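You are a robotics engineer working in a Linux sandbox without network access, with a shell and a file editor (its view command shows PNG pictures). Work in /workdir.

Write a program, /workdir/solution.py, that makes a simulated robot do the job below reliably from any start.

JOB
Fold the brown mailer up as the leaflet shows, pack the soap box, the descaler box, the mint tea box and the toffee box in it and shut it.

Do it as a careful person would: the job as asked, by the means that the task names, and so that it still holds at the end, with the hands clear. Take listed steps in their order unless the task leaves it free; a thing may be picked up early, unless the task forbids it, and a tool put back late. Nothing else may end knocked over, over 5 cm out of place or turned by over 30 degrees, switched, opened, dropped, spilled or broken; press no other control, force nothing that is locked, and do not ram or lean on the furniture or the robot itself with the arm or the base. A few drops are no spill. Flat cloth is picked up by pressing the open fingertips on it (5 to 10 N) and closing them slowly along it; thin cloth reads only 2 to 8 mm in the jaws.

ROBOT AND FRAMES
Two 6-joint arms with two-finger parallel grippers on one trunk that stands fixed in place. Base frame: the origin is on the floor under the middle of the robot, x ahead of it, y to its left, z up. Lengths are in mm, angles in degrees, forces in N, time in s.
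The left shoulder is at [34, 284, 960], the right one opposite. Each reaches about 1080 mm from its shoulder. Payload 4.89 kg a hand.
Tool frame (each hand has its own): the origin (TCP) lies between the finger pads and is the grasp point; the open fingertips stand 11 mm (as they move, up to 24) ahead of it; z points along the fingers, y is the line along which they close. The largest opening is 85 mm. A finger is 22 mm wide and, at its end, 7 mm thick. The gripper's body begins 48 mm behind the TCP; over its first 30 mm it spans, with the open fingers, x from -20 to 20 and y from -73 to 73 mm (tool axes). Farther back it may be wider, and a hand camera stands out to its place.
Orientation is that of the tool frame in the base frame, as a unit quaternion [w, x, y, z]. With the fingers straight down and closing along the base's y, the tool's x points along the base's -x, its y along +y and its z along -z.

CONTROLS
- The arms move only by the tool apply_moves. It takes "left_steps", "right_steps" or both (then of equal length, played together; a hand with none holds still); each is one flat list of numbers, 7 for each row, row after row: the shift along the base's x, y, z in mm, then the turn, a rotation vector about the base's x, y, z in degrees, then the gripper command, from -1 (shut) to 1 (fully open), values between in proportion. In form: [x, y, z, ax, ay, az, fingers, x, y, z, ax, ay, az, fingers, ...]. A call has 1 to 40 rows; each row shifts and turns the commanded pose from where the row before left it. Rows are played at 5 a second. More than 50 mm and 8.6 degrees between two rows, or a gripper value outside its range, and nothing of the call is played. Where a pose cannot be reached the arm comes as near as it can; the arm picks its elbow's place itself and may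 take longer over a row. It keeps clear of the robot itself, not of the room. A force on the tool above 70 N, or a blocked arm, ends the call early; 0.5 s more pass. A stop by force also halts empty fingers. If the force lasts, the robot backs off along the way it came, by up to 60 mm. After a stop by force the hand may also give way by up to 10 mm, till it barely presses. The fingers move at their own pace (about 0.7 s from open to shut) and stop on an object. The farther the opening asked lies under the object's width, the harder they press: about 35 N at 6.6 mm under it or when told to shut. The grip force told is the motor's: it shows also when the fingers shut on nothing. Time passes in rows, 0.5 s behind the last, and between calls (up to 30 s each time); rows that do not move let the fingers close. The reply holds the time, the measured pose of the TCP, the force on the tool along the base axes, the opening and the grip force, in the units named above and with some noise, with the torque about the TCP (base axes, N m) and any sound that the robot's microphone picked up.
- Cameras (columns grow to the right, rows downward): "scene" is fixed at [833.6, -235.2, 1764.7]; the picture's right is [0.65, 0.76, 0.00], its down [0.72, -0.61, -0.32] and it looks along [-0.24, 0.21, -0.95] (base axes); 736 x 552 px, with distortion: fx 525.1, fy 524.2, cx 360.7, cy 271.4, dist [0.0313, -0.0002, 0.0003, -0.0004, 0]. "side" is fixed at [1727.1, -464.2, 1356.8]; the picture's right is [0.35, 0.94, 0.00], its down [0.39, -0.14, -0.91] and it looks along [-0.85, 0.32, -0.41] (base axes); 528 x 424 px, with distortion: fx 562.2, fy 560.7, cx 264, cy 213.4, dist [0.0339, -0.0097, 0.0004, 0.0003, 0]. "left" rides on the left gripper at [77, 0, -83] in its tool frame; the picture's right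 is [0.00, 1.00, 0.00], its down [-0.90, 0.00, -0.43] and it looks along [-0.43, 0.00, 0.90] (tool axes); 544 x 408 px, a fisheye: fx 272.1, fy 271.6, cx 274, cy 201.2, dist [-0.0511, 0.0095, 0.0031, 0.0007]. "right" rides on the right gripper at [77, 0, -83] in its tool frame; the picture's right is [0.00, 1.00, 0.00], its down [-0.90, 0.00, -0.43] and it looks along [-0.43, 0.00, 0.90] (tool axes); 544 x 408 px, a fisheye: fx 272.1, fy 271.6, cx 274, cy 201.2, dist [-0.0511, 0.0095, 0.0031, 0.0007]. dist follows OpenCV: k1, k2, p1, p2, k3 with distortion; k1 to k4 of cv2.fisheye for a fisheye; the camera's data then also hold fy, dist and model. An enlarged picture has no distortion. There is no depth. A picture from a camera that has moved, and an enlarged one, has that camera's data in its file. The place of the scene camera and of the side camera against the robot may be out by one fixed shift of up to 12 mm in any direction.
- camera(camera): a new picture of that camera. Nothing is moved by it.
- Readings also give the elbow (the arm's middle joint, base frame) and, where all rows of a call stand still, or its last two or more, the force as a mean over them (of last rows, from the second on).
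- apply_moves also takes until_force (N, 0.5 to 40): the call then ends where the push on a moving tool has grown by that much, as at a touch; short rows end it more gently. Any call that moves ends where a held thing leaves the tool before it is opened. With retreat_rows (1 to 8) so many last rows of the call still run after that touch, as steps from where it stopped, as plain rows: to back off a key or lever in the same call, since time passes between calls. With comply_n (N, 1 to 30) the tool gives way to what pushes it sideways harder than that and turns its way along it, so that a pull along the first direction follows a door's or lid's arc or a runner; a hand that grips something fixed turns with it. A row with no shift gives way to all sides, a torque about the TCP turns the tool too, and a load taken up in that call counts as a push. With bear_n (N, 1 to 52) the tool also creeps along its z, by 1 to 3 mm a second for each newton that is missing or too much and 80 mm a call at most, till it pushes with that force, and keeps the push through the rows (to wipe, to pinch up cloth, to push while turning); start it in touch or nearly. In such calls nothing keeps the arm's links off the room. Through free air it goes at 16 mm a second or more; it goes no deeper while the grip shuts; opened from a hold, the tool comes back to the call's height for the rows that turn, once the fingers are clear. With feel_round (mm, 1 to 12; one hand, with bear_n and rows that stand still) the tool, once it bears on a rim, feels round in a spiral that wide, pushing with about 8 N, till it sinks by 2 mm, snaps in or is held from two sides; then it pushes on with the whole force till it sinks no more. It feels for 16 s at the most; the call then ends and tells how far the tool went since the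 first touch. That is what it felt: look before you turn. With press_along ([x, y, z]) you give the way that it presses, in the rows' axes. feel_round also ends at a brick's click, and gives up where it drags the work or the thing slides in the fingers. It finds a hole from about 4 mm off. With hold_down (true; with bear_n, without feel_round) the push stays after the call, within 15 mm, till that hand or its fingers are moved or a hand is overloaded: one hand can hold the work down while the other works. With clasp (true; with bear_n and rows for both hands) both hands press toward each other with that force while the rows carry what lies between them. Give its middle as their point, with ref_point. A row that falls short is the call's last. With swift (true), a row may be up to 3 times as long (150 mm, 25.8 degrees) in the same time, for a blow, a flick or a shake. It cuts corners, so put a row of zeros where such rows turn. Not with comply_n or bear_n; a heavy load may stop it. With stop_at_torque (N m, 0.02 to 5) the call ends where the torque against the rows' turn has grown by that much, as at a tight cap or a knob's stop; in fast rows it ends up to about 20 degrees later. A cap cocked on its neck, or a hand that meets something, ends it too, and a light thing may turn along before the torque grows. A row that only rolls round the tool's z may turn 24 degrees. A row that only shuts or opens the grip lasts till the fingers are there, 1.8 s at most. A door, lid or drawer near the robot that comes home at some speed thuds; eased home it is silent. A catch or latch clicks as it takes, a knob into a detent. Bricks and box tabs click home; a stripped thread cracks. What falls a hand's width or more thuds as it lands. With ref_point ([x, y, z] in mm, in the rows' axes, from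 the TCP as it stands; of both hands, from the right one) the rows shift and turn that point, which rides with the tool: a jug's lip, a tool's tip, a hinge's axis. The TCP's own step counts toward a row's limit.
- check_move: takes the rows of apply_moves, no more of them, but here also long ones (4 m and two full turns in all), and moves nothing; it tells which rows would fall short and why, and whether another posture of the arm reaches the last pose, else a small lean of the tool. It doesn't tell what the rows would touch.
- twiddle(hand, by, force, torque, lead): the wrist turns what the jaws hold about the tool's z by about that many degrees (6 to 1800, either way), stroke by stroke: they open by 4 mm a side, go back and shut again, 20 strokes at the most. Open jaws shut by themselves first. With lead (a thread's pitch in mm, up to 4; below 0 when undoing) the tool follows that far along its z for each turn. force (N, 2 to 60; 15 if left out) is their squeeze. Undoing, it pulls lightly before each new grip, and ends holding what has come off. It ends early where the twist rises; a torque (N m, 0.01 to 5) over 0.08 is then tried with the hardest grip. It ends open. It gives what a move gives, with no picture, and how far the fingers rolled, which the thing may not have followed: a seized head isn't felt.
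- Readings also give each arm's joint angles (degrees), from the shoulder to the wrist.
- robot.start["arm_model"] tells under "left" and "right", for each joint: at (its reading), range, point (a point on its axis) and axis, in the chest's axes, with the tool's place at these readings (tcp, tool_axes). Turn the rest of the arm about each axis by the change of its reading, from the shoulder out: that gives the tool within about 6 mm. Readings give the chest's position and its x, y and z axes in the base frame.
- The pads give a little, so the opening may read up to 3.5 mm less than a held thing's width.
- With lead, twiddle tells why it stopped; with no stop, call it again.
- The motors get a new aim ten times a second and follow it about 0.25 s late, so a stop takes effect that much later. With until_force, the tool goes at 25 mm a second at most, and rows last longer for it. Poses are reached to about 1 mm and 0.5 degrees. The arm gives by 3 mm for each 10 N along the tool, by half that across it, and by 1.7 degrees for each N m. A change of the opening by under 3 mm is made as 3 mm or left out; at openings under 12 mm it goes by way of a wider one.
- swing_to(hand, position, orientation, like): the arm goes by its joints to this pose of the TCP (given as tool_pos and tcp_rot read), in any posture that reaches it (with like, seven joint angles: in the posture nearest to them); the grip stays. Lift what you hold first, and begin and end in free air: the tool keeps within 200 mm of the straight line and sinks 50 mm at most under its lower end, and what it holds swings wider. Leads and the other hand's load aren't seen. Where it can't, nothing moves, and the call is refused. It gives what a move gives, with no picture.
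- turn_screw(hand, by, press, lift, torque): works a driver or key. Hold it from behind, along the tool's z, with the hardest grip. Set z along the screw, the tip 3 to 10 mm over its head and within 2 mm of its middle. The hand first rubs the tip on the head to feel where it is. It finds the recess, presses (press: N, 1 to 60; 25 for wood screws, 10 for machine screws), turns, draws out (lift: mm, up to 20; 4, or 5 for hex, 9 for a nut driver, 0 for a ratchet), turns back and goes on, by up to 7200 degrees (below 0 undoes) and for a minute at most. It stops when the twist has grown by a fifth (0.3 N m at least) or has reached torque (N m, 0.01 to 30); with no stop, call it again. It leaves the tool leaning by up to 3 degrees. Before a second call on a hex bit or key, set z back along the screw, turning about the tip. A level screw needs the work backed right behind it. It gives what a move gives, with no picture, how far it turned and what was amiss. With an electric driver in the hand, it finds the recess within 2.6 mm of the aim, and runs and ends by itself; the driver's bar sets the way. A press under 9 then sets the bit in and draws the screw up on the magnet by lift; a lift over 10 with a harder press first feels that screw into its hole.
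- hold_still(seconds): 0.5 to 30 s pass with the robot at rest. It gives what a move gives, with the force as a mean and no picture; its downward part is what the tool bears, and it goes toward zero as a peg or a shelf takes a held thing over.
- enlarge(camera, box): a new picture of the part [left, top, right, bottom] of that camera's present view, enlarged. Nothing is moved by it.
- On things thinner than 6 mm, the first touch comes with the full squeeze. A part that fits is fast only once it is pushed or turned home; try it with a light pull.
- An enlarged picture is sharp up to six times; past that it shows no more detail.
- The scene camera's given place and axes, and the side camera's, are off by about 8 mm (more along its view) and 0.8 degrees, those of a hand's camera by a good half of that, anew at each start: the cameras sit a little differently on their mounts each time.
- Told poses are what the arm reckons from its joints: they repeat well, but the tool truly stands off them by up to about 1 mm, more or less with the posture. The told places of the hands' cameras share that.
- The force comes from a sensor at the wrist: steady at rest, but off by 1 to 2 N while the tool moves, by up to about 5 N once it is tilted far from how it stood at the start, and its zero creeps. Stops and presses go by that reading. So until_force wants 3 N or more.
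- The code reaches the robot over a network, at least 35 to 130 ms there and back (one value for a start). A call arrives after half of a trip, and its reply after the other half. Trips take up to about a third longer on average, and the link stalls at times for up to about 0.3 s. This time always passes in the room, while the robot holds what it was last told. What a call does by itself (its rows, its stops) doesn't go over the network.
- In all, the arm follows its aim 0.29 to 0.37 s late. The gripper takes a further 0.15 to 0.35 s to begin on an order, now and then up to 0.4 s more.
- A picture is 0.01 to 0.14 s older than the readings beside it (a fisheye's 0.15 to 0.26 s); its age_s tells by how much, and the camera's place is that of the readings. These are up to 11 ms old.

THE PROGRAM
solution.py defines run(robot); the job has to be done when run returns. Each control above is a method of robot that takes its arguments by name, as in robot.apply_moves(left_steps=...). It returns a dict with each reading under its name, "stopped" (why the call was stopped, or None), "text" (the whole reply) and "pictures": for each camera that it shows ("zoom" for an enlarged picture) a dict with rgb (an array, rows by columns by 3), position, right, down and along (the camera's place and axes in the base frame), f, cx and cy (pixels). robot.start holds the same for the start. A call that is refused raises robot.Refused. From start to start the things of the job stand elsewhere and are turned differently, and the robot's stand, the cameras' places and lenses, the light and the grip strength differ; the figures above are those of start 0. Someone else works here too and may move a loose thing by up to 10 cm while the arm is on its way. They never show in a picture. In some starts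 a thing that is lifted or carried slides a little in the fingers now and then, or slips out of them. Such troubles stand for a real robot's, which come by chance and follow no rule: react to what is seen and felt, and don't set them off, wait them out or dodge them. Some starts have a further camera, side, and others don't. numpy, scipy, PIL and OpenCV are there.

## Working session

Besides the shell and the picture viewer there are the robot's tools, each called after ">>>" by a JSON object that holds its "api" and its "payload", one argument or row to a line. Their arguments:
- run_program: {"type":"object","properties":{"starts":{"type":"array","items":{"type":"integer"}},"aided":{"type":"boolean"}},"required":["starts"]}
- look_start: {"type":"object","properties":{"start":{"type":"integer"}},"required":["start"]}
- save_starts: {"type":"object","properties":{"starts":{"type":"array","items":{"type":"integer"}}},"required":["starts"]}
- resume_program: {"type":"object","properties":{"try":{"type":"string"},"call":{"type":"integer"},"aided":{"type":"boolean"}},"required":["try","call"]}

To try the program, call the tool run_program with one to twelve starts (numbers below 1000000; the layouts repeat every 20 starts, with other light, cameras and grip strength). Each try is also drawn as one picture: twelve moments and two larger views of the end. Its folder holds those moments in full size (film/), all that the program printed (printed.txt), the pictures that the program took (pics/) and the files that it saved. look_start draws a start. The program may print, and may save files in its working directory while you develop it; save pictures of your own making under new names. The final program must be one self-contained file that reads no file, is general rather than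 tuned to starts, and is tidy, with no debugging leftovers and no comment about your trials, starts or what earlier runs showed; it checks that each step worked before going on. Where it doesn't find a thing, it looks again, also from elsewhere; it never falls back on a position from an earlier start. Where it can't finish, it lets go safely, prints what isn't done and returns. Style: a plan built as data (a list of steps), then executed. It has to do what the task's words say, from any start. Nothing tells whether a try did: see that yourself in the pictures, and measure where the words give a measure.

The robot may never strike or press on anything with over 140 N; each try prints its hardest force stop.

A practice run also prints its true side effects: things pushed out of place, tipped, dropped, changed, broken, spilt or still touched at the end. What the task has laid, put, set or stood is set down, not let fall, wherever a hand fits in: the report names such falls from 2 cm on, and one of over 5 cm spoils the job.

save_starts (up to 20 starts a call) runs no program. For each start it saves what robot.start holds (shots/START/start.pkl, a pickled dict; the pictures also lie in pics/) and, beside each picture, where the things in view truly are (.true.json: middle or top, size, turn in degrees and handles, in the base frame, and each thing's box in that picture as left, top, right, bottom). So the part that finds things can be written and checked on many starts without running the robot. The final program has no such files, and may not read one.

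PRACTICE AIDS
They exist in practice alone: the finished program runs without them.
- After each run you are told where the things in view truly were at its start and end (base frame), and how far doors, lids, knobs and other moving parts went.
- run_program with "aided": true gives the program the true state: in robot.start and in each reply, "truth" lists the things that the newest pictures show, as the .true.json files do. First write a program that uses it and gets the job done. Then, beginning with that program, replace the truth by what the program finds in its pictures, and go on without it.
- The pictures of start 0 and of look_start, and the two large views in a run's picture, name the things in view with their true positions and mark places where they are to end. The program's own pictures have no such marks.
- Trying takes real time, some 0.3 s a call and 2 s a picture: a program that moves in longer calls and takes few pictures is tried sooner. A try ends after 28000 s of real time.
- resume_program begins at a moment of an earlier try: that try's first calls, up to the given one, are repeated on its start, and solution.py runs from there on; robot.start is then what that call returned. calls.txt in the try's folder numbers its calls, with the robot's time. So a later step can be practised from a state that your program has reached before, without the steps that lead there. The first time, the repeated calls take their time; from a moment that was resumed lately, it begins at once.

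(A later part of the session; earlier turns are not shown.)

```bash
cd /workdir && cat core.py arms.py job.py
```

```text
import re
from itertools import product

import numpy as np
import cv2
from scipy.spatial.transform import Rotation

HANDS = ('left', 'right')


def sin(a):
    return np.sin(np.radians(a))


def cos(a):
    return np.cos(np.radians(a))


def unit(v):
    v = np.asarray(v, float)
    return v / np.linalg.norm(v)


def wrap(a, span=360):
    return (a + span / 2) % span - span / 2


def turn(vector):
    """Rotation matrix of a rotation vector in degrees."""
    return cv2.Rodrigues(np.radians(np.asarray(vector, float)))[0]


def about_z(a):
    return np.array([[cos(a), -sin(a), 0], [sin(a), cos(a), 0], [0, 0, 1]])


class Failed(Exception):
    """A step did not do what it should."""


class Frame:
    """A level frame: its origin in the base frame and its turn about z."""

    def __init__(self, origin=(0, 0, 0), yaw=0):
        self.origin, self.yaw = np.array(origin, float), float(yaw)
        self.axes = about_z(yaw)

    def out(self, points):
        return np.asarray(points, float) @ self.axes.T + self.origin

    def into(self, points):
        return (np.asarray(points, float) - self.origin) @ self.axes

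    def pose_out(self, p):
        return np.r_[self.out(p[:3]), p[3] + self.yaw, self.axes[:2, :2] @ p[4:6], p[6]]

    def pose_into(self, p):
        return np.r_[self.into(p[:3]), p[3] - self.yaw, p[4:6] @ self.axes[:2, :2], p[6]]


# A hand's pose is seven numbers: the point midway between the fingertips' ends, the azimuth of the
# hand camera, the lean of the hand away from upright (a level vector, in degrees) and the opening.

def to(x=None, y=None, z=None, az=None, lean=(None, None), jaws=None):
    """A waypoint; what is left out stays as it was."""
    return np.array([x, y, z, az, *lean, jaws], float)


def finger_reach(opening):
    """How far the fingertips stand ahead of the TCP."""
    return np.sqrt(57.5 ** 2 - (opening / 2 - 5.6) ** 2) - 33.1


def tool_axes(pose):
    return turn([-pose[5], pose[4], 0]) @ about_z(pose[3]) @ np.diag([1., -1., -1.])


def tcp_of(pose):
    return pose[:3] - tool_axes(pose)[:, 2] * finger_reach(pose[6])


def pose_of(tip, axes, like):
    """The pose with these tool axes that has the opening of `like` and the azimuth nearest to its."""
    level = np.hypot(*axes[:2, 2]) + 1e-12
    lean = -axes[:2, 2] / level * np.degrees(np.arctan2(level, -axes[2, 2]))
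    camera = turn([lean[1], -lean[0], 0]) @ axes[:, 0]
    return np.r_[tip, like[3] + wrap(np.degrees(np.arctan2(camera[1], camera[0])) - like[3]), lean, like[6]]


def swung(pose, pivot, vector):
    return pose_of(pivot + turn(vector) @ (pose[:3] - pivot), turn(vector) @ tool_axes(pose), pose)


def backed(pose, distance, jaws=None):
    """The pose drawn back along its fingers."""
    return np.r_[pose[:3] - distance * tool_axes(pose)[:, 2], pose[3:6], pose[6] if jaws is None else jaws]


def raised(pose, height):
    return pose + (0, 0, height, 0, 0, 0, 0)


def row_between(a, b):
    swing = Rotation.from_matrix(tool_axes(b) @ tool_axes(a).T).as_rotvec(degrees=True)
    return np.round([*(tcp_of(b) - tcp_of(a)), *swing, b[6] / 42.5 - 1], 4).tolist()


class Arms:
    """Moves the hands through waypoints given in a frame of the caller's choice."""

    def __init__(self, robot):
        self.robot, self.reading, self.clicks = robot, robot.start, 0
        self.bodies = {hand: Body(robot.start, hand) for hand in HANDS}
        self.frame, self.obstacles, self.aim = Frame(), np.zeros((1, 4)), {}
        for hand in HANDS:
            self.aim[hand] = to(az=180, jaws=min(self.opening(hand), 85))
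            self.aim[hand] = self.measured(hand)

    def measured(self, hand):
        w, x, y, z = self.reading[hand + '_tcp_rot']
        axes, aim = Rotation.from_quat([x, y, z, w]).as_matrix(), self.aim[hand]
        return pose_of(self.reading[hand + '_tool_pos'] + axes[:, 2] * finger_reach(aim[6]), axes, aim)

    def pose(self, hand):
        return self.frame.pose_into(self.aim[hand])

    def tip(self, hand):
        return self.frame.into(self.measured(hand)[:3])

    def force(self, hand):
        return np.array(self.reading[hand + '_force']) @ self.frame.axes

    def opening(self, hand):
        return self.reading[hand + '_gripper_width']

    def shape(self):
        return np.vstack([part for hand in HANDS for part in self.bodies[hand].shape(self.measured(hand))[:2]])

    def room(self, poses, others=None):
        """By how many mm these poses are in reach and well clear of the obstacles and of the robot itself."""
        shapes, margins = {}, []
        for hand, pose in {**(others or self.aim), **poses}.items():
            arm, fingers, reach = self.bodies[hand].shape(pose)
            shapes[hand], ends = np.vstack([arm, fingers]), np.vstack([arm[-14:], fingers])
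            if hand in poses:
                margins += [reach - 6, gap_between(shapes[hand], self.obstacles) - 20,
                            (ends[:, 0] - ends[:, 3]).min() - TRUNK_FRONT, gap_between(fingers, arm[:-14]) - 45,
                            np.linalg.norm(arm[-5, :2] - self.bodies[hand].foot[:2]) - SHOULDER_ROOM]
        return min(*margins, gap_between(*shapes.values()) - 20)

    def route(self, ways, pace=45, starts=None):
        """The hands' poses, row by row, that lead through their waypoints side by side."""
        paths = {hand: [(starts or self.aim)[hand]] for hand in ways}
        for i in range(max(map(len, ways.values()))):
            ends, count = {}, 1
            for hand, way in ways.items():
                a, wish = paths[hand][-1], way[i] if i < len(way) else to()
                b = ends[hand] = self.frame.pose_out(np.where(np.isnan(wish), self.frame.pose_into(a), wish))
                swing = np.hypot(b[3] - a[3], np.linalg.norm(b[4:6] - a[4:6]))
                count = max(count, np.linalg.norm(tcp_of(b) - tcp_of(a)) / pace, swing / 7)
            for hand, path in paths.items():
                path += list(np.linspace(path[-1], ends[hand], int(np.ceil(count)) + 1)[1:])
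        return {hand: path[1:] for hand, path in paths.items()}

    def free(self, hand, *way):
        """Whether the hand has room from the first of these poses through the rest, with the other hand at home."""
        def fits(poses):
            return all(self.room({hand: pose}, HOME) >= 0 for pose in poses)
        ends = [self.frame.pose_out(pose) for pose in way]
        return fits(ends) and fits(self.route({hand: way}, starts={hand: ends[0]})[hand])

    def call(self, control, **arguments):
        self.reading = getattr(self.robot, control)(**arguments)
        self.clicks += sum(line.count('click') for line in re.findall('heard:.*', self.reading['text']))
        return self.reading

    def move(self, ways, pace=45, rest=0, **options):
        """Plays the hands' waypoints and `rest` more rows. Returns False if the robot stopped at a touch."""
        paths = self.route(ways, pace)
        least = min(self.room({hand: self.aim[hand] for hand in ways}) - 2, -15)
        if any(self.room(dict(zip(paths, row))) < least for row in zip(*paths.values())):
            raise Failed('there is no room for the arms')
        return self.play({hand: path + path[-1:] * rest for hand, path in paths.items()}, **options)

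    def play(self, paths, **options):
        done, total = 0, min(map(len, paths.values()))
        while done < total:
            parts = {hand: [self.aim[hand]] + path[done:done + 40] for hand, path in paths.items()}
            steps = {hand + '_steps': [number for a, b in zip(part, part[1:]) for number in row_between(a, b)]
                     for hand, part in parts.items()}
            stopped = self.call('apply_moves', **steps, **options)['stopped']
            row = re.search(r'row (\d+)', stopped or '')
            played = min(int(row[1]) if row else 40, total - done)
            for hand, part in parts.items():
                self.aim[hand] = part[played]
                if stopped or 'bear_n' in options or np.linalg.norm(self.force(hand)) < 2:
                    self.aim[hand] = self.measured(hand)
            if 'out of reach' in self.reading['text']:
                self.aim.update({hand: self.measured(hand) for hand in parts})
                raise Failed('a hand could not reach its place')
            if stopped and 'left the tool' in stopped:
                self.move({hand: [self.frame.pose_into(part[played])] for hand, part in parts.items()})
            elif stopped and 'until_force' in options and 'limit' not in stopped:
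                return False
            elif stopped:
                raise Failed('the arm was stopped: %s' % stopped)
            done += played
        return True

    def go(self, hand, *way, **options):
        return self.move({hand: way}, **options)

    def travel(self, poses, height=130):
        """Takes the hands to their poses, crossing at this height or more, by the first way that has room."""
        def way(hand, detour):
            now, pose = self.pose(hand), poses[hand]
            start, end = raised(now, max(height - now[2], 0)), raised(pose, max(height - pose[2], 0))
            top, hub = max(start[2], end[2]), self.frame.into(HUB)
            return [start, *([], [to(z=top), raised(end, top - end[2])], [to(*hub, end[3], (0, 0))])[detour], end, pose]

        def room(ways):
            paths = self.route(ways)
            return min(0, *[self.room(dict(zip(paths, row))) for row in zip(*paths.values())])
        self.move(max(({hand: way(hand, detour) for hand in poses} for detour in (1, 0, 2)), key=room))

    def shift(self, hand, x=0, y=0, z=0, **options):
        return self.go(hand, to(*self.pose(hand)[:3] + (x, y, z)), **options)

    def jaws(self, hand, opening):
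        """Opens or shuts the fingers with the hand at rest."""
        pose = self.pose(hand)
        self.go(hand, backed(pose, finger_reach(pose[6]) - finger_reach(opening), opening))

    def feel(self, hand, depth, force=3, pace=3):
        """Lowers the hand until it touches something and gives the fingertips' height there."""
        if self.shift(hand, z=-depth, pace=pace, until_force=force):
            raise Failed('the %s hand felt nothing under it' % hand)
        return self.tip(hand)[2]

    def bear(self, hand, force):
        self.go(hand, to(), rest=5, bear_n=force, press_along=[0, 0, -1], hold_down=True)


# ---------------------------------------------------------------- the state of the job

HAND_OF = {-1: 'left', 1: 'right'}
STATION_X = 596     # the mailer is folded this far ahead, its lid away from the robot, its right side off the table
OVERHUNG, SUPPORTED = 45, 115   # how far its middle lies within the table's edge
OVER_TRAY = to(0, 0, 130, 270, (0, -8), 85)


class Job:
    def __init__(self, robot):
        self.arms, self.table = Arms(robot), Table()
        self.eyes = Eyes(self.arms, self.table)
        self.mailer, self.leaflet = new_mailer(), new_leaflet()
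        self.boxes = {name: Box(name) for name in BOXES}
        self.holder = None      # the hand that pinches the front wall
        self.carrier = None     # the hand that holds a box
        self.errand = None      # the box that a hand is after, and the pose that it aims at
        self.source = None      # the pose in which it took the box
        self.folds = {}         # the angles at which the creases should rest
        self.locked = set()     # panels that can no longer swing
        self.inset = OVERHUNG

    def station(self):
        return np.array([STATION_X, self.table.right + self.inset, -90])

    def work_at(self, place=(0, 0, 0)):
        """From here on the hands' waypoints are given in the frame of this place on the table."""
        self.arms.frame = self.table.frame(place)
        return self.arms

    def go_home(self, *hands):
        arms = self.work_at()
        away = [hand for hand in hands or HANDS if np.abs(arms.aim[hand] - HOME[hand]).max() > 5]
        if away:
            arms.travel({hand: arms.frame.pose_into(HOME[hand]) for hand in away})

    def spreads(self, thing):
        if thing.name in BOXES:
            return {**LOOSE, 'z': 4} if self.locked else LOOSE
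        if not self.table.measured:     # the scene camera's height is not yet known
            return {**LOOSE, ('scene', 2): 12}
        return {**LOOSE, **{key: 8 for key in self.folds if key not in self.locked}}

    def find(self, thing, cameras):
        if not self.eyes.find(thing, self.eyes.look(cameras, thing), self.spreads(thing), trust=0.2 * (thing.name in BOXES)):
            raise Failed('the %s is not to be seen as expected' % thing.name)

    def expect(self, folds):
        self.folds.update(folds)
        self.mailer.state.update(self.folds)

    def locate(self, cameras=CAMERAS):
        """Finds the mailer and makes its frame the working one. A hand that pinches the front wall knows best where that is."""
        self.expect({})
        self.find(self.mailer, cameras)
        arms = self.work_at(self.mailer.place)
        offset = arms.tip(self.holder)[1] + 59 if self.holder else 0
        if abs(offset) > 12:
            raise Failed('the front wall has slipped from the jaws')
        self.mailer.place = *arms.frame.out([0, offset, 0])[:2], wrap(arms.frame.yaw)
        return self.work_at(self.mailer.place)

    def check_unmoved(self, cameras=CAMERAS):
        place = self.mailer.place
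        self.locate(cameras)
        if np.abs(self.mailer.place - place).max() > 8:
            raise Failed('the mailer has moved')

    def seek(self, thing):
        """Looks for a thing all over the table, first from above and then with the right hand's camera."""
        self.go_home()
        self.expect({})
        posts = [to(x, self.table.right + y, 320, 180, (0, 0), 85) for y in (100, 280) for x in (400, 620, 840)]
        if self.locked and thing.name in BOXES:
            posts.insert(0, Frame([*self.mailer.place[:2], 0], self.mailer.place[2]).pose_out(OVER_TRAY))
        posts = [post for post in posts if self.arms.free('right', post)]
        views = self.eyes.look(['scene'])
        while not self.eyes.find(thing, views, self.spreads(thing), 0.55):
            if not posts:
                raise Failed('the %s is nowhere to be seen' % thing.name)
            self.arms.travel({'right': posts.pop(0)})
            views = self.eyes.look(['right'])


def find_table(job):
    job.seek(job.mailer)
    job.eyes.measure_table(job.mailer)


def touch_table(job):
    job.go_home()
    job.eyes.look(['scene'])
    spots = GRID[(distance_from(job.eyes.bare_table() < 1) > 45) & (job.table.inside(GRID) > 50)]
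    poses = (to(*spot, 25, 180, (0, 0), 0) for spot in spots[np.linalg.norm(spots - job.station()[:2], axis=1).argsort()])
    pose = next((pose for pose in poses if job.arms.free('right', raised(pose, 100), raised(pose, -25))), None)
    if pose is None:
        raise Failed('no bare spot on the table')
    job.arms.travel({'right': pose})
    job.table.level += job.arms.feel('right', 50, pace=2)
    job.work_at().go('right', to(z=100))


def calibrate(job):
    """Finds how the three cameras sit on their mounts, from views of the flat mailer."""
    arms, views = job.work_at(), []
    x, y, _ = job.table.frame(job.mailer.place).out([*BALANCE, 0])
    for pose in (to(x + 30, y - 40, 230, 180), to(x, y - 20, 200, 265), to(x - 110, y - 30, 170, 330)):
        arms.go('right', to(lean=(0, 0), jaws=85), pose)
        views += job.eyes.look(['right'], job.mailer)
    job.go_home('right')
    views += job.eyes.look(['scene'], job.mailer)
    arms.travel({'left': to(x - 60, y, 260, 180, (0, 0), 85)})
    views += job.eyes.look(['left'], job.mailer)
    job.go_home('left')
    play = {(camera, axis): (8 if axis < 3 else 0.8) / (1 if camera == 'scene' else 2) for camera, axis in job.eyes.mounts}
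    if not job.eyes.find(job.mailer, views, {**LOOSE, **play}, 0.88):
        raise Failed('the views of the mailer do not agree')


def survey(job):
    find_table(job)
    for thing in (job.leaflet, *job.boxes.values()):
        if not job.eyes.find(thing, [job.eyes.overview], share=0.4 if thing is job.leaflet else 0.6):
            job.seek(thing)
    corners = job.table.frame(job.leaflet.place).out(LEAFLET)
    job.arms.obstacles = np.vstack([balls(*ends, 3, 22) for ends in np.linspace(corners[:2], corners[2:], 17)])
```

```bash
cd /workdir && cat things.py fold.py
```

```text
# ---------------------------------------------------------------- the things of the job

# The mailer's frame: origin under the middle of its base, x to its right, y toward its lid.
SIDE = {-1: 'left', 1: 'right'}
HALF = 1.5      # half the card's thickness

# A colour is log(red / green) and log(green / blue), less those of the grey table.
BROWN, PINK, BLUE, GREEN, YELLOW = (0.19, 0.26), (0.31, -0.07), (-0.34, -0.33), (-0.41, 0.36), (0.21, 0.94)
WHITE = (0, 0)
BOXES = {'soap box': ((68, 42, 18), PINK), 'descaler box': ((70, 40, 17), BLUE),
         'mint tea box': ((70, 44, 18), GREEN), 'toffee box': ((66, 40, 17), YELLOW)}


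def rectangle(x0, x1, y0, y1):
    return [(x0, y0), (x1, y0), (x1, y1), (x0, y1)]


def prism(outline, z0, z1):
    return np.array([(x, y, z) for z in (z0, z1) for x, y in outline], float)


def cutting_pattern():
    """Each panel of the flat mailer: its parent, a point of its crease, the way out from the crease, its corners."""
    ear = [(94.8, 62), (145, 62), (148.8, 66), (148.8, 101.5), (124, 115), (94.8, 117.3)]
    wing = [(87.2, 122.7), (95, 124), (105, 129), (114, 137), (122, 146), (130, 157), (138.4, 171),
            (138.4, 209.5), (87.2, 227.5)]
    tuck = [(82.3, 234.7), (82.3, 266), (80.5, 275), (75.5, 283), (68, 288), (59, 289.7)]
    panels = {
        'base': (None, (0, 0), (0, 1), rectangle(-98.1, 98.1, -59, 59)),
        'front wall': ('base', (0, -59), (0, -1), rectangle(-94.8, 94.8, -119.1, -59)),
        'back wall': ('base', (0, 59), (0, 1), rectangle(-94.8, 94.8, 59, 120)),
        'lid': ('back wall', (0, 120), (0, 1), rectangle(-87.2, 87.2, 120, 234.7)),
        'tuck flap': ('lid', (0, 234.7), (0, 1), tuck + [(-x, y) for x, y in tuck[::-1]])}
    for s, side in SIDE.items():
        for name, parent, crease, outline in (
                ('front ear', 'front wall', 94.8, [(x, -y) for x, y in ear]),
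                ('back ear', 'back wall', 94.8, ear),
                ('lid wing', 'lid', 87.2, wing),
                ('outer wall', 'base', 98.1, rectangle(98.1, 159.2, -60.3, 60.3)),
                ('wall top', side + ' outer wall', 159.2, rectangle(159.2, 166, -56, 56)),
                ('inner wall', side + ' wall top', 166, [(166, -55.7), (223.8, -53), (223.8, 53), (166, 55.7)]),
                ('front tab', side + ' inner wall', 223.8, rectangle(223.8, 226.8, -42, -20)),
                ('back tab', side + ' inner wall', 223.8, rectangle(223.8, 226.8, 20, 42))):
            panels[side + ' ' + name] = (parent, (s * crease, 0), (s, 0), [(s * x, y) for x, y in outline])
    return {name: (*panel[:3], prism(panel[3], -HALF, HALF)) for name, panel in panels.items()}


PANELS = cutting_pattern()
TRAY = {'front wall': 90, 'back wall': 90}


def placing(panel, folds):
    """Rotation and shift that take a panel from the flat pattern to its place at these crease angles."""
    parent, crease, out, _ = PANELS[panel]
    if parent is None:
        return np.eye(3), np.array([0, 0, HALF])
    axes, shift = placing(parent, folds)
    bend, pivot = turn(np.array([out[1], -out[0], 0]) * folds.get(panel, 0)), np.array([*crease, 0])
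    return axes @ bend, shift + axes @ (pivot - bend @ pivot)


def panel_corners(panel, folds):
    axes, shift = placing(panel, folds)
    return PANELS[panel][3] @ axes.T + shift


class Thing:
    """Convex solids of one colour. The state holds their place and, for the mailer, its crease angles."""

    def __init__(self, name, colour, shape, yaws, inset=-20):
        self.name, self.colour, self.shape = name, colour, shape
        self.yaws, self.inset = yaws, inset     # how it may be turned, and how near to the table's edge it may stand
        self.state, self.lost = {}, False
        self.postures = [{}]                    # the ways in which it may lie

    @property
    def place(self):
        return np.array([self.state[key] for key in ('x', 'y', 'yaw')])

    @place.setter
    def place(self, place):
        self.state.update(zip(('x', 'y', 'yaw'), place))

    def solids(self, state, table):
        frame = Frame([state['x'], state['y'], table.level + state.get('z', 0)], state['yaw'])
        return [frame.out(solid) for solid in self.shape(state)]


def new_mailer():
    return Thing('mailer', BROWN, lambda folds: [panel_corners(panel, folds) for panel in PANELS], range(-180, 180, 5))


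class Box(Thing):
    def __init__(self, name):
        super().__init__(name, BOXES[name][1], self.block, range(-180, 180, 12))
        self.postures = [{'on edge': False}, {'on edge': True}]
        self.misses = []    # the hand's poses in the tries to move it that have failed

    def size(self, state=None):
        length, width, height = BOXES[self.name][0]
        return np.array((length, height, width) if (state or self.state).get('on edge') else (length, width, height))

    def block(self, state):
        length, width, height = self.size(state)
        return [prism(rectangle(-length / 2, length / 2, -width / 2, width / 2), 0, height)]


LEAFLET = np.array([(-210, -96, 0), (210, -96, 0), (-210, 52, 265), (210, 52, 265)], float)


def new_leaflet():
    return Thing('leaflet', WHITE, lambda state: [LEAFLET], range(-30, 31, 3), 100)


TABLE_SIZE = 860, 700
CELL = 4    # the plan of the table is a grid of cells this wide
GRID = np.stack(np.meshgrid(np.arange(100., 1300, CELL), np.arange(-620., 720, CELL), indexing='ij'), -1)


class Table:
    """The table's top. Until it is measured, it is taken as a strip at the usual height before the robot."""

    def __init__(self):
        self.level, self.measured = 740, False
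        self.near, self.far, self.right, self.left = 350, 1000, -170, 120

    def frame(self, place=(0, 0, 0)):
        return Frame([place[0], place[1], self.level], place[2])

    def points(self, plan):
        return np.concatenate([plan, np.full((*np.shape(plan)[:-1], 1), self.level)], -1)

    def inside(self, plan):
        """How far these points lie within the edges."""
        return np.minimum(plan - (self.near, self.right), (self.far, self.left) - plan).min(-1)


# ---------------------------------------------------------------- holding the mailer

def aside(s):
    """Where the hand of side s waits and watches."""
    return to(210 * s, -30, 130, 270 + 65 * s, (10 * s, 0), 0)


def press_down(job, x, y, lean, jaws=0, force=30, cameras=CAMERAS):
    """The left hand holds the flat card down on the table at this point."""
    arms, over = job.arms, to(x, y, 110, 180, (-lean, 0), jaws)
    arms.travel({'left': over}, 60)
    job.check_unmoved(cameras)
    arms.go('left', raised(over, -50), to(z=18))
    arms.feel('left', 22, 5, 5)
    arms.bear('left', force)
    job.locate(cameras)
    if np.linalg.norm(arms.tip('left') - (x, y, 3)) > 10:
        raise Failed('the left hand has missed the card')


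def hold_front_wall(job, s):
    """The hand of side s pinches the front wall upright and, if need be, slides the mailer to its station."""
    arms, hand, other = job.work_at(job.mailer.place), HAND_OF[s], HAND_OF[-s]
    if job.holder != hand:
        y, jaws = (-59, 30) if job.holder else (-66, 44)
        over = to(62 * s, y, 130, 270 + 90 * s, (12 * s, 0), jaws)
        arms.travel({HAND_OF[side]: aside(side) for side in SIDE if HAND_OF[side] != job.holder})
        if not job.holder:
            job.locate()
            arms.move({other: [aside(-s)], hand: [aside(s), over]})
            job.locate()
        arms.go(hand, over, to(z=34))
        arms.go(hand, to(y=-59, jaws=20), to(jaws=0), rest=4, pace=10)
        if not 1 < arms.opening(hand) < 8:
            raise Failed('the front wall is not in the jaws')
        release_front_wall(job)
        job.holder = hand
        job.expect({'front wall': 90})
        job.locate()
    if (np.abs(job.mailer.place - job.station()) > (10, 7, 3)).any():
        there = job.table.frame(job.station())
        arms.move({each: [arms.frame.pose_into(there.pose_out(arms.pose(each)))] for each in HANDS}, pace=12)
        job.mailer.place = job.station()
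        job.locate()
    return arms


def release_front_wall(job):
    for s, hand in HAND_OF.items():
        if job.holder == hand:
            job.work_at(job.mailer.place).jaws(hand, 24)
            job.holder = None
            job.arms.travel({hand: aside(s)})


def check_folds(job, angles, carried=None):
    """Checks that the panels, or the one that they carry along, no longer show best where they lay unfolded."""
    job.expect(angles)
    frame = job.locate().frame
    for panel, angle in angles.items():
        folded, flat = [np.max([plainness(job.eyes.views['scene'], frame, carried or panel, {**job.mailer.state, panel: a})
                                for a in range(middle - 12, middle + 13, 3)]) for middle in (angle, 0)]
        if folded < 0.6 * flat:
            job.expect({panel: 0})
            raise Failed('the %s has not stayed folded' % panel)


# ---------------------------------------------------------------- folding the tray
# Card springs back by nearly half, so each crease is bent far past square and held there for a while.

def behind(panel, folds, x, y, az, lean, gap=0):
    """The pose at which the shut fingertips touch a panel's outer face at the pattern's point x, y."""
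    axes, shift = placing(panel, folds)
    tool = tool_axes(to(az=az, lean=lean))
    push = axes[:, 2] @ tool
    corner = np.array([11, 7, 0]) * np.tanh(5 * push)
    depth = max(11 * abs(push[0]) + 7 * abs(push[1]), 7.5 * abs(push[0]) + 13 * abs(push[1]) - 6.5 * push[2])
    point = shift + axes @ [x, y, -HALF - gap - depth + corner @ push]
    return to(*point - tool @ corner, az, lean, 0)


def fold_front_wall(job):
    """The right fingers come up under the end of the wall that juts out over the table's edge."""
    def push(a, out=48):
        lean = np.interp(a, (90, 130), (15, 0)), np.interp(a, (40, 120), (-30, -12))
        return behind('front wall', {'front wall': a}, np.interp(a, (30, 110), (80, 45)), -59 - out, 270, lean)
    slide_to_edge(job)
    arms = job.work_at(job.mailer.place)
    arms.travel({'right': to(80, -150, 110, 270, (15, -30), 0)})
    press_down(job, -10, 22, 25)
    arms.go('right', to(80, -150, 60), to(z=-14), to(y=-122))
    arms.go('right', *[push(a, 53) for a in (10, 30, 50)], *map(push, (70, 90, 110, 125, 138, 150)), pace=10, rest=35)
    arms.go('right', *map(push, (125, 100, 75, 60)), to(z=100), pace=15)
    job.expect({'left front ear': -9, 'right front ear': -9})
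    arms.travel({hand: aside(s) for s, hand in HAND_OF.items()})
    check_folds(job, {'front wall': 82})


def under_lid(a):
    """The slanted fingers lie under the right edge of the tuck flap, with the lid raised by this angle."""
    return to(72, 70 + 186 * cos(a), 186 * sin(a) - 26, 270, (50, max(0, a - 70) / 3), 0)


def fold_back_wall(job):
    """The right fingers raise the wall by way of the lid, and then crease it from behind."""
    def push(a):
        return behind('back wall', {'back wall': a}, -30, 109, 340, (0, np.interp(a, (100, 150), (25, 10))))
    arms = hold_front_wall(job, 1)
    release_front_wall(job)
    press_down(job, -10, 22, 25)
    arms.go('right', to(170, -60, 110, 270, (20, 0)), to(130, 256, 50, lean=(50, 0)), to(z=-40))
    arms.go('right', *map(under_lid, range(-3, 70, 6)), pace=25, rest=10)
    arms.go('right', *map(under_lid, range(63, 26, -6)), pace=25)
    job.expect({'back wall': 26, 'lid': 0, 'tuck flap': 0})
    press_down(job, -185, 0, 15, 85, 40, ['scene', 'left'])
    arms.go('right', *map(under_lid, range(27, 125, 6)), pace=25, rest=5)
    arms.go('right', *map(under_lid, range(117, 40, -6)), pace=25)
    arms.go('right', to(y=240, z=80, lean=(30, 10)), to(-30, 220, 50, 340, (0, 18)), to(y=170, z=30, lean=(0, 25)))
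    job.expect({'back wall': 84, 'left back ear': -8, 'right back ear': -8})
    arms.go('right', to(y=115, z=42), *map(push, (90, 110, 125, 138, 147, 154)), pace=10, rest=35)
    arms.go('right', *map(push, (138, 125, 100, 75)), to(y=130), pace=15)
    arms.go('right', to(200, 130, 60, lean=(5, 10)))
    arms.travel({hand: aside(s) for s, hand in HAND_OF.items()})
    check_folds(job, {'back wall': 84}, 'tuck flap')


# How the hand stands as it folds an ear: the ear's angles, and for these the hand's roll, its lean outward, its lean
# to the back and its height.
EAR_STANCES = {'back': ((0, 30, 60, 90, 130, 165), (90, 90, 70, 40, 0, 0), (26, 25, 23, 17, 8, 10),
                        (0, -10, -15, -16, -20, -24), (32, 28, 16, 14, 14, 14)),
               'front': ((0, 40, 90, 130), (0, 0, 0, 0), (8, 12, 14, 10), (-14, -8, -3, 3), (14, 14, 14, 14))}


def fold_ears(job, s):
    arms, hand = hold_front_wall(job, -s), HAND_OF[s]
    for wall, t in (('back', 1), ('front', -1)):
        ear, (angles, *stances) = '%s %s ear' % (SIDE[s], wall), EAR_STANCES[wall]

        def push(a, gap=0):
            roll, outward, back, height = [np.interp(a, angles, stance) for stance in stances]
            return behind(ear, {wall + ' wall': 87 - 2 * t, ear: a}, s * np.interp(a, (0, 90), (141.8, 132.8)),
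                          t * (59 + height), 270 + s * roll, (s * outward, back), gap)
        first = push(-18, 8)
        arms.go(hand, to(172 * s, None, None, first[3], first[4:6]), to(y=first[1], z=60), first)
        arms.go(hand, *map(push, range(0, 141, 20)), push(155), pace=15, rest=15)
        arms.go(hand, *map(push, (140, 115, 90, 65)), pace=20)
        arms.go(hand, to(145 * s, 15 * t), to(160 * s, 10 * t, 50, lean=(8 * s, -12)))
    arms.travel({hand: aside(s)})
    job.expect({'back wall': 79})
    check_folds(job, {'%s %s ear' % (SIDE[s], wall): 85 for wall in EAR_STANCES})


def fold_outer_wall(job, s, tilt):
    """The fingers lift the side flap by its edge. Where it lies on the table, the holding hand tips the tray first."""
    def under(a, tip=0):
        x, z = 196.2 * cos(tip) - 98.1 + 125.7 * cos(a), 196.2 * sin(tip) + 125.7 * sin(a)
        lean = np.interp(a, (5, 65), (35, 0))
        return to(s * (x - 20 * sin(lean) + 13 * cos(lean)), -31, z - 20 * cos(lean) - 13 * sin(lean),
                  270, (s * lean, lean / 3), 0)

    def tipped(tip):
        return swung(level, np.array([-98.1 * s, 0, 0]), [0, -s * tip, 0])
    arms, hand, other = hold_front_wall(job, -s), HAND_OF[s], HAND_OF[-s]
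    level, first = arms.pose(other), under(tilt - 4, tilt)
    arms.travel({hand: to(first[0] + 25 * s, first[1], 130, first[3], first[4:6], 0)})
    arms.go(other, *map(tipped, np.linspace(0, tilt, 5)), pace=12)
    arms.go(hand, to(z=first[2]), first, pace=25)
    steps = np.linspace([tilt, tilt], [45, 0], 6)
    arms.move({hand: [under(*step) for step in steps], other: [tipped(tip) for _, tip in steps]}, pace=12)
    arms.go(hand, *map(under, range(50, 91, 10)), under(94), pace=25, rest=15)
    arms.go(hand, *map(under, (80, 65, 50, 38)))
    arms.travel({hand: aside(s)})
    check_folds(job, {SIDE[s] + ' outer wall': 46}, SIDE[s] + ' inner wall')


def across(s, x, z, jaws, lean=0):
    """The jaws stand across the wall of side s, the inner fingertip at this place."""
    return to(s * (x + jaws / 2 * cos(lean)), -3, z - jaws / 2 * sin(lean), 270, (s * lean, -5), jaws)


def roll_inner_wall(job, s):
    """The inner finger wipes the wall over while the outer one backs it; a sliding pinch locks its tabs."""
    def go(*places, **options):
        arms.go(hand, *[across(s, *place) for place in places], **options)
    job.inset = SUPPORTED if s > 0 else OVERHUNG
    arms, hand = hold_front_wall(job, -s), HAND_OF[s]
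    walls = [SIDE[s] + part for part in (' outer wall', ' wall top', ' inner wall')]
    # A nudge on the lid's wing stands the back wall upright, so that its ear lies low enough.
    arms.go(hand, to(185 * s, 0, 135, 270 + 90 * s, (15 * s, 0), 0), to(y=145), to(126 * s))
    arms.go(hand, to(y=62), to(y=100), pace=15)
    arms.go(hand, to(185 * s), to(y=0))
    if walls[2] in job.folds:   # rolled before and sprung open: the outer finger gathers it in
        go((110, 135, 80, 30), (100, 80, 80, 30))
        go((70, 72, 40, 30), (82, 63, 24, 25), pace=4)
    else:
        go((222, 130, 0), (222, 45, 0))
        go((200, 68, 0), (174, 88, 0), (143, 100, 0), (111, 104, 0), pace=20)
        go((90, 100, 20, 5), (82, 90, 28), (85, 74, 28), pace=6)
    job.expect(dict(zip(walls, (54, 52, 66))))
    go((87, 59, 28), pace=3, rest=8)
    go((82, 56, 25), (81, 51, 22), (80, 47, 22), pace=1.5, rest=5)
    go((78, 42, 25), (68, 20, 34, -3), (72, 14, 34, -7), pace=8)
    go((77, 15, 28, -6), pace=2, rest=1)
    arms.clicks = 0
    for pinch in (7, 4):
        if arms.clicks < 2:
            go((82, 17, 22, -4), (86, 19, 16, -2), (94.7 - pinch / 2, 21, pinch), pace=1.5, rest=5)
            if not 5 < arms.opening(hand) < 14:
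                raise Failed('the side wall is not in the jaws')
            arms.shift(hand, z=-14, pace=2)
            arms.jaws(hand, 20)
    arms.go(hand, to(z=85), to(jaws=0), rest=3)
    if not 61 < arms.feel(hand, 25) < 70:
        raise Failed('the side wall does not stand')
    arms.bear(hand, 8)
    arms.bear(hand, 25)
    arms.travel({hand: aside(s)})
    if arms.clicks < 2:
        raise Failed('the tabs have not clicked home')
    job.locked.update(walls, TRAY, ['%s %s ear' % (SIDE[s], wall) for wall in EAR_STANCES])
    job.expect(dict.fromkeys(job.locked, 90))
```

```bash
cd /workdir && cat see.py dev.py
```

```text
# ---------------------------------------------------------------- seeing

CAMERAS = ('scene',) + HANDS
LOOSE = {'x': 20, 'y': 20, 'yaw': 8}
REACHES = 24, 24, 16, 16, 10, 10, 7, 7, 5, 5    # how far off edges are sought in each round of a fit, in pixels
SQUARE_TO = np.array([[0, -1], [1, 0]])


def lookup(image, pixels):
    pixels = np.float32(np.clip(pixels, -9, 9999))
    return cv2.remap(image, pixels[..., 0], pixels[..., 1], cv2.INTER_LINEAR)


def paint(image, pixels, value):
    cv2.fillPoly(image, [np.int32(np.clip(pixels, -3000, 3000) * 8)], value, shift=3)


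def footprint(solids):
    mask = np.zeros(GRID.shape[:2], np.uint8)
    for solid in solids:
        paint(mask, cv2.convexHull(np.float32((solid[:, :2] - GRID[0, 0])[:, ::-1] / CELL)), 1)
    return mask > 0


def distance_from(mask):
    """Each cell's distance in mm from the nearest marked cell."""
    return cv2.distanceTransform(np.uint8(mask == 0), cv2.DIST_L2, 5) * CELL


class View:
    """One picture, with its tones taken against the table's and with the arms and the floor masked."""

    def __init__(self, camera, picture, mounts, arms, table, focus):
        self.camera, self.picture, self.mounts = camera, picture, mounts
        self.place = np.array(picture['position'], float)
        self.axes = np.array([picture[axis] for axis in ('right', 'down', 'along')], float)
        red, green, blue = np.log(cv2.GaussianBlur(np.float32(picture['rgb']), (0, 0), 0.7) + 4).transpose(2, 0, 1)
        self.tones = np.dstack([red - green, green - blue, (red + green + blue) / 3])
        self.bare_of_arms = np.ones_like(red)
        for ball, pixel in zip(arms, self.pixels(arms[:, :3])):
            size = (ball[3] + 6) / np.linalg.norm(ball[:3] - self.place)
            if size < 0.7 and (ball[:3] - self.place) @ self.axes[2] > 20:
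                cv2.circle(self.bare_of_arms, tuple(map(int, pixel)), int(1.2 * picture['f'] * np.arcsin(size)), 0, -1)
        self.clear = self.bare_of_arms.copy()
        if table.measured:
            floor = np.array(rectangle(-300, 1700, table.right - 1000, table.right + 3))
            paint(self.clear, self.pixels(table.points(np.vstack(np.linspace(floor, np.roll(floor, -1, 0), 80, axis=1)))), 0)
        grey = self.table_tone(table, focus)
        self.tones -= grey
        self.headroom = max(np.log(250) - grey[2], 0.2)

    def pixels(self, points, mounts=None):
        """Where points show. `mounts` holds, by camera and axis, how far each camera sits off its told place."""
        picture, mount = self.picture, [(mounts or self.mounts)[self.camera, i] for i in range(6)]
        x, y, z = np.moveaxis(((points - self.place) @ self.axes.T - mount[:3]) @ turn(mount[3:]), -1, 0)
        k = picture['dist'] if picture.get('model') else np.zeros(5)
        if picture.get('model') == 'fisheye':
            aside = np.hypot(x, y) + 1e-9
            angle = np.arctan2(aside, z)
            gain = angle * np.polyval([*k[::-1], 1], np.minimum(angle, 1.3) ** 2) / aside
            u, v = x * gain, y * gain
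        else:
            x, y = x / np.maximum(z, 1), y / np.maximum(z, 1)
            r2 = np.minimum(x * x + y * y, 2)
            gain = 1 + k[0] * r2 + k[1] * r2 ** 2 + k[4] * r2 ** 3 + 2 * (k[2] * y + k[3] * x)
            u, v = x * gain + k[3] * r2, y * gain + k[2] * r2
        return np.stack([picture['f'] * u + picture['cx'], picture.get('fy', picture['f']) * v + picture['cy']], -1)

    def table_tone(self, table, focus):
        """The tone of the table near the focus: of all that is greyish there, that which is least brown."""
        plan = GRID[::3, ::3][table.inside(GRID[::3, ::3]) > 10]
        pixels = self.pixels(table.points(plan[np.argsort(np.linalg.norm(plan - focus, axis=1))]))[None]
        tones = lookup(self.tones, pixels)[lookup(self.clear, pixels) == 1]
        greys = tones[(np.abs(tones - (0, 0.02, 4.9)) < (0.2, 0.2, 1)).all(1)]
        if len(greys) < 10:
            return np.median(self.tones, (0, 1))
        warmth = greys[:, :2].sum(1)
        return np.median(greys[warmth < np.percentile(warmth, 20) + 0.18][:400], 0)

    def likeness(self, colour):
        """From 1 where the picture has this colour to -1 where it has another; 0 where it is masked."""
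        red, green, light = self.tones.transpose(2, 0, 1)
        if colour == WHITE:
            like = np.minimum(10 * (light + 2 * np.minimum(red + green, 0.08)) - 2, 0.4 - 2 * self.likeness(BROWN))
        elif colour == YELLOW:      # under glare only its hue tells it from the card
            ratio = (red + 1j * green) / complex(*colour)
            like = 6 * (ratio.real - 1.9 * np.abs(ratio.imag) + 0.22 * np.minimum(light, 0.25) - 0.275)
        else:
            ratio = (red + 1j * green) / complex(*colour)
            if colour == PINK:      # it washes out in a bright picture
                ratio += 1.5 * np.maximum(light / self.headroom - 0.4, 0)
            like = 2 * (np.minimum(ratio.real, 1) - np.maximum(np.abs(ratio.imag) - 0.15, 0)) - 1
        return np.float32(np.clip(like, -1, 1) * self.clear)

    def rim(self, solids):
        """Points round the solids' silhouette, as blends of their corners, and the way out there in the picture."""
        corners = np.vstack(solids)
        pick, first = np.eye(len(corners)), 0
        covered, blends, normals = np.zeros_like(self.clear), [], []
        for solid in solids:
            rays = (solid - self.place) @ self.axes.T
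            rays /= np.linalg.norm(rays, axis=1)[:, None]
            ahead = unit(rays.mean(0))
            right = unit(np.cross([0, 1, 0], ahead))
            flat = rays @ np.c_[right, np.cross(ahead, right)] / np.maximum(rays @ ahead, 0.05)[:, None]
            hull = cv2.convexHull(np.float32(flat * 1000), returnPoints=False).ravel() + first
            first += len(solid)
            ends = np.roll(hull, -1)
            counts = np.int32(np.linalg.norm(corners[ends] - corners[hull], axis=1) / 4) + 1
            share = np.concatenate([np.arange(count) / count for count in counts])
            along = np.repeat(pick[ends] - pick[hull], counts, 0)
            blend = np.repeat(pick[hull], counts, 0) + share[:, None] * along
            pixels = self.pixels(blend @ corners)
            paint(covered, pixels, 1)
            normal = (self.pixels((blend + along / 100) @ corners) - pixels) @ SQUARE_TO
            blends.append(blend[share > 0])
            normals.append((normal / (np.hypot(*normal.T)[:, None] + 1e-12))[share > 0])
        blend, normal = np.vstack(blends), np.vstack(normals)
        beside = self.pixels(blend @ corners)[:, None] + np.array([-5, 2.5, 5])[:, None] * normal[:, None]
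        free = ((lookup(covered, beside) > 0.5) == (True, False, False)).all(1) & (lookup(self.clear, beside) == 1).all(1)
        spacing = 4 * self.picture['f'] / np.linalg.norm(corners - self.place, axis=1).mean()
        distinct = np.unique(np.round(beside[free, 1] / spacing), axis=0, return_index=True)[1]
        return blend[free][distinct], normal[free][distinct]


def edge_offsets(likeness, pixels, normals, reach):
    """How far along each normal the colour ends, in pixels; NaN where there is no clean edge within reach."""
    steps = np.arange(-reach - 4, reach + 5)
    profile = lookup(likeness, pixels[:, None] + steps[:, None] * normals[:, None])
    runs = np.lib.stride_tricks.sliding_window_view(profile, 8, axis=1)
    clean = (runs[..., 3] > 0) & (runs[..., 4] <= 0) & (runs[..., :3].mean(2) > 0.2) & (runs[..., 5:].mean(2) < -0.3)
    offsets = np.where(clean, steps[3:-4] + runs[..., 3] / np.maximum(runs[..., 3] - runs[..., 4], 1e-6), np.inf)
    nearest = offsets[np.arange(len(pixels)), np.abs(offsets).argmin(1)]
    return np.where(np.isfinite(nearest), nearest, np.nan)


def fit(thing, guess, views, table, spreads, reaches=REACHES):
    """Draws the thing's silhouette onto the edges in the views by changing the values named in `spreads`, each
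    within about its spread. Gives the values, the number of rim points on an edge and the number in view."""
    values, keys, spread = dict(guess), list(spreads), np.array(list(spreads.values()), float)
    start, likenesses = np.array([values[key] for key in keys]), [view.likeness(thing.colour) for view in views]
    for reach in reaches:
        trials = [values] + [{**values, key: values[key] + 0.05} for key in keys]
        solids = [thing.solids(trial, table) for trial in trials]
        corners = [np.vstack(each) for each in solids]
        now = np.array([values[key] for key in keys])
        stiffness, pull, matched, total = np.diag(spread ** -2), (start - now) / spread ** 2, 0, 0
        for view, likeness in zip(views, likenesses):
            blend, normals = view.rim(solids[0])
            if not len(blend):
                continue
            pixels = np.array([view.pixels(blend @ each, trial) for each, trial in zip(corners, trials)])
            offsets = edge_offsets(likeness, pixels[0], normals, reach)
            seen = np.isfinite(offsets)
            slack = 1 + view.picture['f'] / np.linalg.norm(blend[seen] @ corners[0] - view.place, axis=1)
            slopes = ((pixels[1:] - pixels[0]) * normals).sum(2)[:, seen] / 0.05
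            weights = 1 / ((reach - 5) ** 2 / 2 + slack ** 2 + 4 * offsets[seen] ** 2)
            stiffness += slopes * weights @ slopes.T
            pull += slopes * weights @ offsets[seen]
            matched, total = matched + np.sum(np.abs(offsets[seen]) < 1.4 * slack), total + len(blend)
        values.update(zip(keys, now + np.linalg.solve(stiffness, pull)))
    return {key: values[key] for key in keys}, matched, total


def search(thing, state, view, table):
    """The place on the table at which the thing's silhouette covers its colour best."""
    plan = lookup(view.likeness(thing.colour), view.pixels(table.points(GRID)))
    allowed = table.inside(GRID) > (thing.inset if table.measured else -200)

    def best_cover(near, yaw):
        solids = thing.solids({**state, 'x': near[0], 'y': near[1], 'yaw': yaw}, table)
        shadows = [view.place[:2] + ray[:, :2] * (table.level - view.place[2]) / np.minimum(ray[:, 2:], -20) - near
                   for ray in (solid - view.place for solid in solids)]
        half = min(int(np.abs(np.vstack(shadows)).max() / CELL) + 8, 140)
        inside = np.zeros((2 * half + 1,) * 2, np.float32)
        for shadow in shadows:
            paint(inside, cv2.convexHull(np.float32(shadow[:, ::-1] / CELL + half)), 1)
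        around = cv2.dilate(inside, np.ones((11, 11))) - inside
        pattern = inside / (inside.sum() + 1) - around / (around.sum() + 1)
        scores = cv2.filter2D(plan, -1, pattern, borderType=cv2.BORDER_CONSTANT)[allowed]
        return scores.max(), *GRID[allowed][scores.argmax()], yaw

    place = thing.place if thing.state else GRID[allowed].mean(0)
    yaws = [yaw for yaw in thing.yaws if not thing.state or abs(wrap(yaw - place[2])) <= 90]
    for _ in range(2):      # a tall thing's silhouette depends on where it stands
        _, *place = max(best_cover(np.array(place[:2]), yaw) for yaw in yaws)
    return dict(zip(LOOSE, place))


def plainness(view, frame, panel, folds):
    """The share of a panel's cut edges that the picture shows sharply where these crease angles would put them."""
    _, crease, out, flat = PANELS[panel]
    count = len(flat) // 2
    corners = frame.out(panel_corners(panel, folds)).reshape(2, count, 3).mean(0)
    depths, sharp = (flat[:count, :2] - crease) @ out, []
    for i in range(count):
        length = np.linalg.norm(corners[i] - corners[i - 1])
        if max(depths[i - 1], depths[i]) > 1 and length > 18:
            pixels = view.pixels(np.linspace(corners[i - 1], corners[i], int(length / 2)))
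            across = pixels[:, None] + np.arange(-4, 5)[:, None] * (unit(pixels[-1] - pixels[0]) @ SQUARE_TO)
            light = lookup(view.tones, across)[lookup(view.bare_of_arms, across).min(1) == 1][..., 2]
            sharp += list(np.abs(light[:, 3:] - light[:, :-3]).max(1) > 0.15)
    return np.mean(sharp) if len(sharp) > 15 else np.nan


class Eyes:
    def __init__(self, arms, table):
        self.arms, self.table, self.views = arms, table, {}
        self.mounts = {(camera, axis): 0 for camera in CAMERAS for axis in range(6)}
        self.overview = None

    def look(self, cameras, thing=None):
        """New views; with a thing, that of the scene camera is enlarged round it."""
        robot, focus = self.arms.robot, thing.place[:2] if thing else (650, 0)
        self.arms.call('hold_still', seconds=0.5)
        for camera in cameras:
            picture = None
            if camera == 'scene' and thing:
                pixels = self.overview.pixels(np.vstack(thing.solids(thing.state, self.table)))
                size = np.array(self.overview.clear.shape[::-1])
                box = [*np.clip(pixels.min(0) - 50, 0, size - 60), *np.clip(pixels.max(0) + 50, 60, size)]
                picture = robot.enlarge(camera=camera, box=[int(edge) for edge in box])['pictures']['zoom']
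            self.views[camera] = View(camera, picture or robot.camera(camera=camera)['pictures'][camera],
                                      self.mounts, self.arms.shape(), self.table, focus)
            if camera == 'scene' and not thing:
                self.overview = self.views[camera]
        return [self.views[camera] for camera in cameras]

    def find(self, thing, views, spreads=LOOSE, share=0.6, trust=0):
        """Finds the thing near its last place, else anywhere in the views. Tells whether that share of its rim fits.
        A share that is less by `trust` will do where it fits at the very place that was expected."""
        best, tries = (0, {}), [(None, {}, REACHES), (None, {}, REACHES[4:])] if thing.state else []
        for view, posture, reaches in tries + [(view, posture, REACHES) for posture in thing.postures for view in views]:
            if best[0] >= max(share, 0.8 if view else 0.9):
                break
            guess = {**thing.state, 'z': 0, **posture}
            guess.update(search(thing, guess, view, self.table) if view else {})
            values, matched, total = fit(thing, {**self.mounts, **guess}, views, self.table, spreads, reaches)
            credit = -0.1 if view else trust * all(abs(values[key] - guess[key]) < 4 for key in LOOSE)
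            best = max(best, (matched / max(total, 33) + credit, {**posture, **values}), key=lambda each: each[0])
        thing.lost = best[0] < share
        for key, value in ({} if thing.lost else best[1]).items():
            (self.mounts if key in self.mounts else thing.state)[key] = value
        return not thing.lost

    def bare_table(self):
        """1 for the cells in which the last overview shows the table's own grey, -1 for others, 0 for hidden ones."""
        pixels = self.overview.pixels(self.table.points(GRID))
        grey = (np.abs(lookup(self.overview.tones, pixels)) < (0.05, 0.05, 0.36)).all(2)
        return np.where(grey, 1, -1) * (lookup(self.overview.bare_of_arms, pixels) == 1)

    def measure_table(self, mailer):
        """Finds the table's right and near edges in the last overview."""
        table, xs, ys = self.table, GRID[:, 0, 0], GRID[0, :, 1]
        top = np.where(footprint(mailer.solids(mailer.state, table)), 1, self.bare_table())

        def beginning(votes, places):
            climb = np.cumsum(np.where(votes > 0, 1, -1))
            end = np.argmax(climb - np.minimum.accumulate(climb))
            return places[np.argmin(climb[:end + 1])] + CELL / 2
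        table.right = beginning(top[(xs > table.near) & (xs < table.far)].sum(0), ys)
        table.near = beginning(top[:, (ys > table.right) & (ys < table.right + TABLE_SIZE[1] / 2)].sum(1), xs)
        table.far, table.left, table.measured = table.near + TABLE_SIZE[0], table.right + TABLE_SIZE[1], True


import builtins, traceback, json
STOP=99;STATE=None;BEGIN=0;EXTRA=None
def log(*a):
    with open('log.txt','a') as f: builtins.print(*a,file=f)
def print(*a): log('!!',*a);builtins.print(*a)
class Count:
    def __init__(s,r):
        s._r=r;s.n=0;s.T={};s.start=dict(r.start);s.Refused=r.Refused;s.see(r.start)
        s.start.setdefault('arm_model',{'left':{'point':[[60,420,0]]},'right':{'point':[[60,-420,0]]}});s.start.setdefault('chest position',[0,0,960])
    def see(s,r):
        for t in r.get('truth') or []: s.T[t['name'].replace('brown mailer ','').replace('brown ','')]={**t,'n':s.n}
        for l in r['text'].split('\n'):
            if re.search('sound|heard|click|thud|microph',l): log('   #%d <%s>'%(s.n,l[:100]))
        if r.get('stopped') and not re.search('grown|grew|touch|changed by as much',r['stopped']): log('   #%d STOP'%s.n,r['stopped'][:110])
    def __getattr__(s,k):
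        def f(**kw):
            s.n+=1;r=getattr(s._r,k)(**kw);s.see(r)
            if 'short' in r['text'] and k!='check_move': log('  SHORT',s.n,[l for l in r['text'].split('\n') if 'short' in l][0][:200])
            return r
        return f
fm=lambda v,p='%.0f':'('+' '.join(p%x for x in v)+')'
ab=lambda k:''.join(w[0] for w in k.split()) if ' ' in k else k
def overlay(name,thing,state,views,table):
    ims=[]
    for v in views:
        I=np.ascontiguousarray(v.picture['rgb'][...,::-1]).copy();I[v.clear==0]=I[v.clear==0]//2+20;so=thing.solids(state,table);b,n=v.rim(so)
        if len(b):
            p=v.pixels(b@np.vstack(so),state);o=edge_offsets(v.likeness(thing.colour),p,n,5)
            for q,e in zip(p,o): cv2.circle(I,tuple(np.int32(q*8).tolist()),8,(0,255,0) if abs(e)<1.5 else (0,255,255) if abs(e)<3 else (0,0,255),-1,shift=3)
        k=min(544/I.shape[1],408/I.shape[0]);I=cv2.resize(I,None,fx=k,fy=k,interpolation=cv2.INTER_AREA)[:408,:544];J=np.zeros((408,544,3),np.uint8);J[:I.shape[0],:I.shape[1]]=I;ims.append(J)
    cv2.imwrite(name,np.hstack(ims))
def run(robot,run0=run):
    global fit,attempt,check_folds,PLAN,plainness
    r=Count(robot);fit0,attempt0,feel0,init0,es0,cf0=fit,attempt,Arms.feel,Job.__init__,plainness,check_folds;J=[];ES={}
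    def fit(thing,guess,views,table,spreads,*a):
        val,m,t=fit0(thing,guess,views,table,spreads,*a);q=r.T.get(thing.name);p=np.array([{**guess,**val}[k] for k in LOOSE]);o=''
        if q: e=p-np.r_[q['centre'][:2],q['yaw']];e[2]=wrap(e[2],180);o='err'+fm(e,'%.1f')+('?' if r.n-q['n']>4 else '')+(' tilt%d'%q['tilt'] if q['tilt']>1 else '')
        if 'z' in val: o+=' z=%.1f'%val['z']+('/%.1f'%(q['centre'][2]-748.75) if q else '')
        for k in val:
            if k in PANELS and k not in J[0].locked:
                tr=r.T.get(k,{}).get('now')
                if tr is None or abs(tr-val[k])>5 or k=='lid' and val[k]>40: o+=' %s=%.0f'%(ab(k),val[k])+('' if tr is None else '/%.0f'%tr)
        log('   #%d'%r.n,thing.name[:6],''.join(v.camera[0] for v in views),'%d/%d'%(m,t),fm(p),o);overlay('o%03d_%s.jpg'%(r.n,thing.name[:4]),thing,{**guess,**val},views,table)
        return val,m,t
    def plainness(v,f,panel,folds): x=es0(v,f,panel,folds);ES.setdefault(panel,[]).append(x);return x
    def check_folds(*a):
        try: cf0(*a)
        finally:
            for k,c in ES.items(): log('   es',ab(k),'%.2f/%.2f'%(np.max(c[:9]),np.max(c[9:])),'true',*[r.T.get(q,{}).get('now') for q in a[1]])
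            ES.clear()
    def feel(s,hand,*a,**k): z=feel0(s,hand,*a,**k);log('   #%d feel %s %.1f open %.1f'%(r.n,hand[0],z,s.opening(hand)));return z
    def init(j,rb):
        init0(j,rb);J.append(j)
        if STATE:
            S=STATE;r.n=S['n'];vars(j.table).update(S['table']);j.eyes.mounts.update(zip(j.eyes.mounts,S['mounts']));j.holder,j.inset,j.locked=S['holder'],S['inset'],set(S['locked']);j.folds=S.get('folds') or {k:(90 if k in j.locked else 0 if k in('lid','tuck flap') and abs(v)<9 else v) for k,v in S['things']['mailer'].items() if k in PANELS}
            for th in(j.mailer,j.leaflet,*j.boxes.values()): th.state.update(S['things'][th.name])
            for h in HANDS: j.arms.aim[h]=np.array(S['aim'][h])
            c=j.table.frame(j.leaflet.place).out(LEAFLET);j.arms.obstacles=np.vstack([balls(*e,3,22) for e in np.linspace(c[:2],c[2:],17)]);j.eyes.look(['scene'])
    def attempt(j,title,*a):
        i=[p[0] for p in FULL].index(title) if title!='extra' else 99;log('%d %s  #%d t%.0f'%(i,title,r.n,j.arms.reading['clock']));ok=attempt0(j,title,*a)
        if ok: json.dump({'n':r.n,'table':vars(j.table),'mounts':list(j.eyes.mounts.values()),'holder':j.holder,'folds':j.folds,'inset':j.inset,'locked':list(j.locked),'aim':{h:list(j.arms.aim[h]) for h in HANDS},'things':{t.name:t.state for t in(j.mailer,j.leaflet,*j.boxes.values())}},open('state%d.json'%(i+1),'w'),default=float)
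        return ok
    Arms.feel,Job.__init__=feel,init;FULL=PLAN;PLAN=PLAN[BEGIN:STOP]+([('extra',EXTRA)] if EXTRA else [])
    try: run0(r)
    except Exception: log(traceback.format_exc());raise
    log('END #%d t%.0f'%(r.n,J[0].arms.reading['clock']))
```

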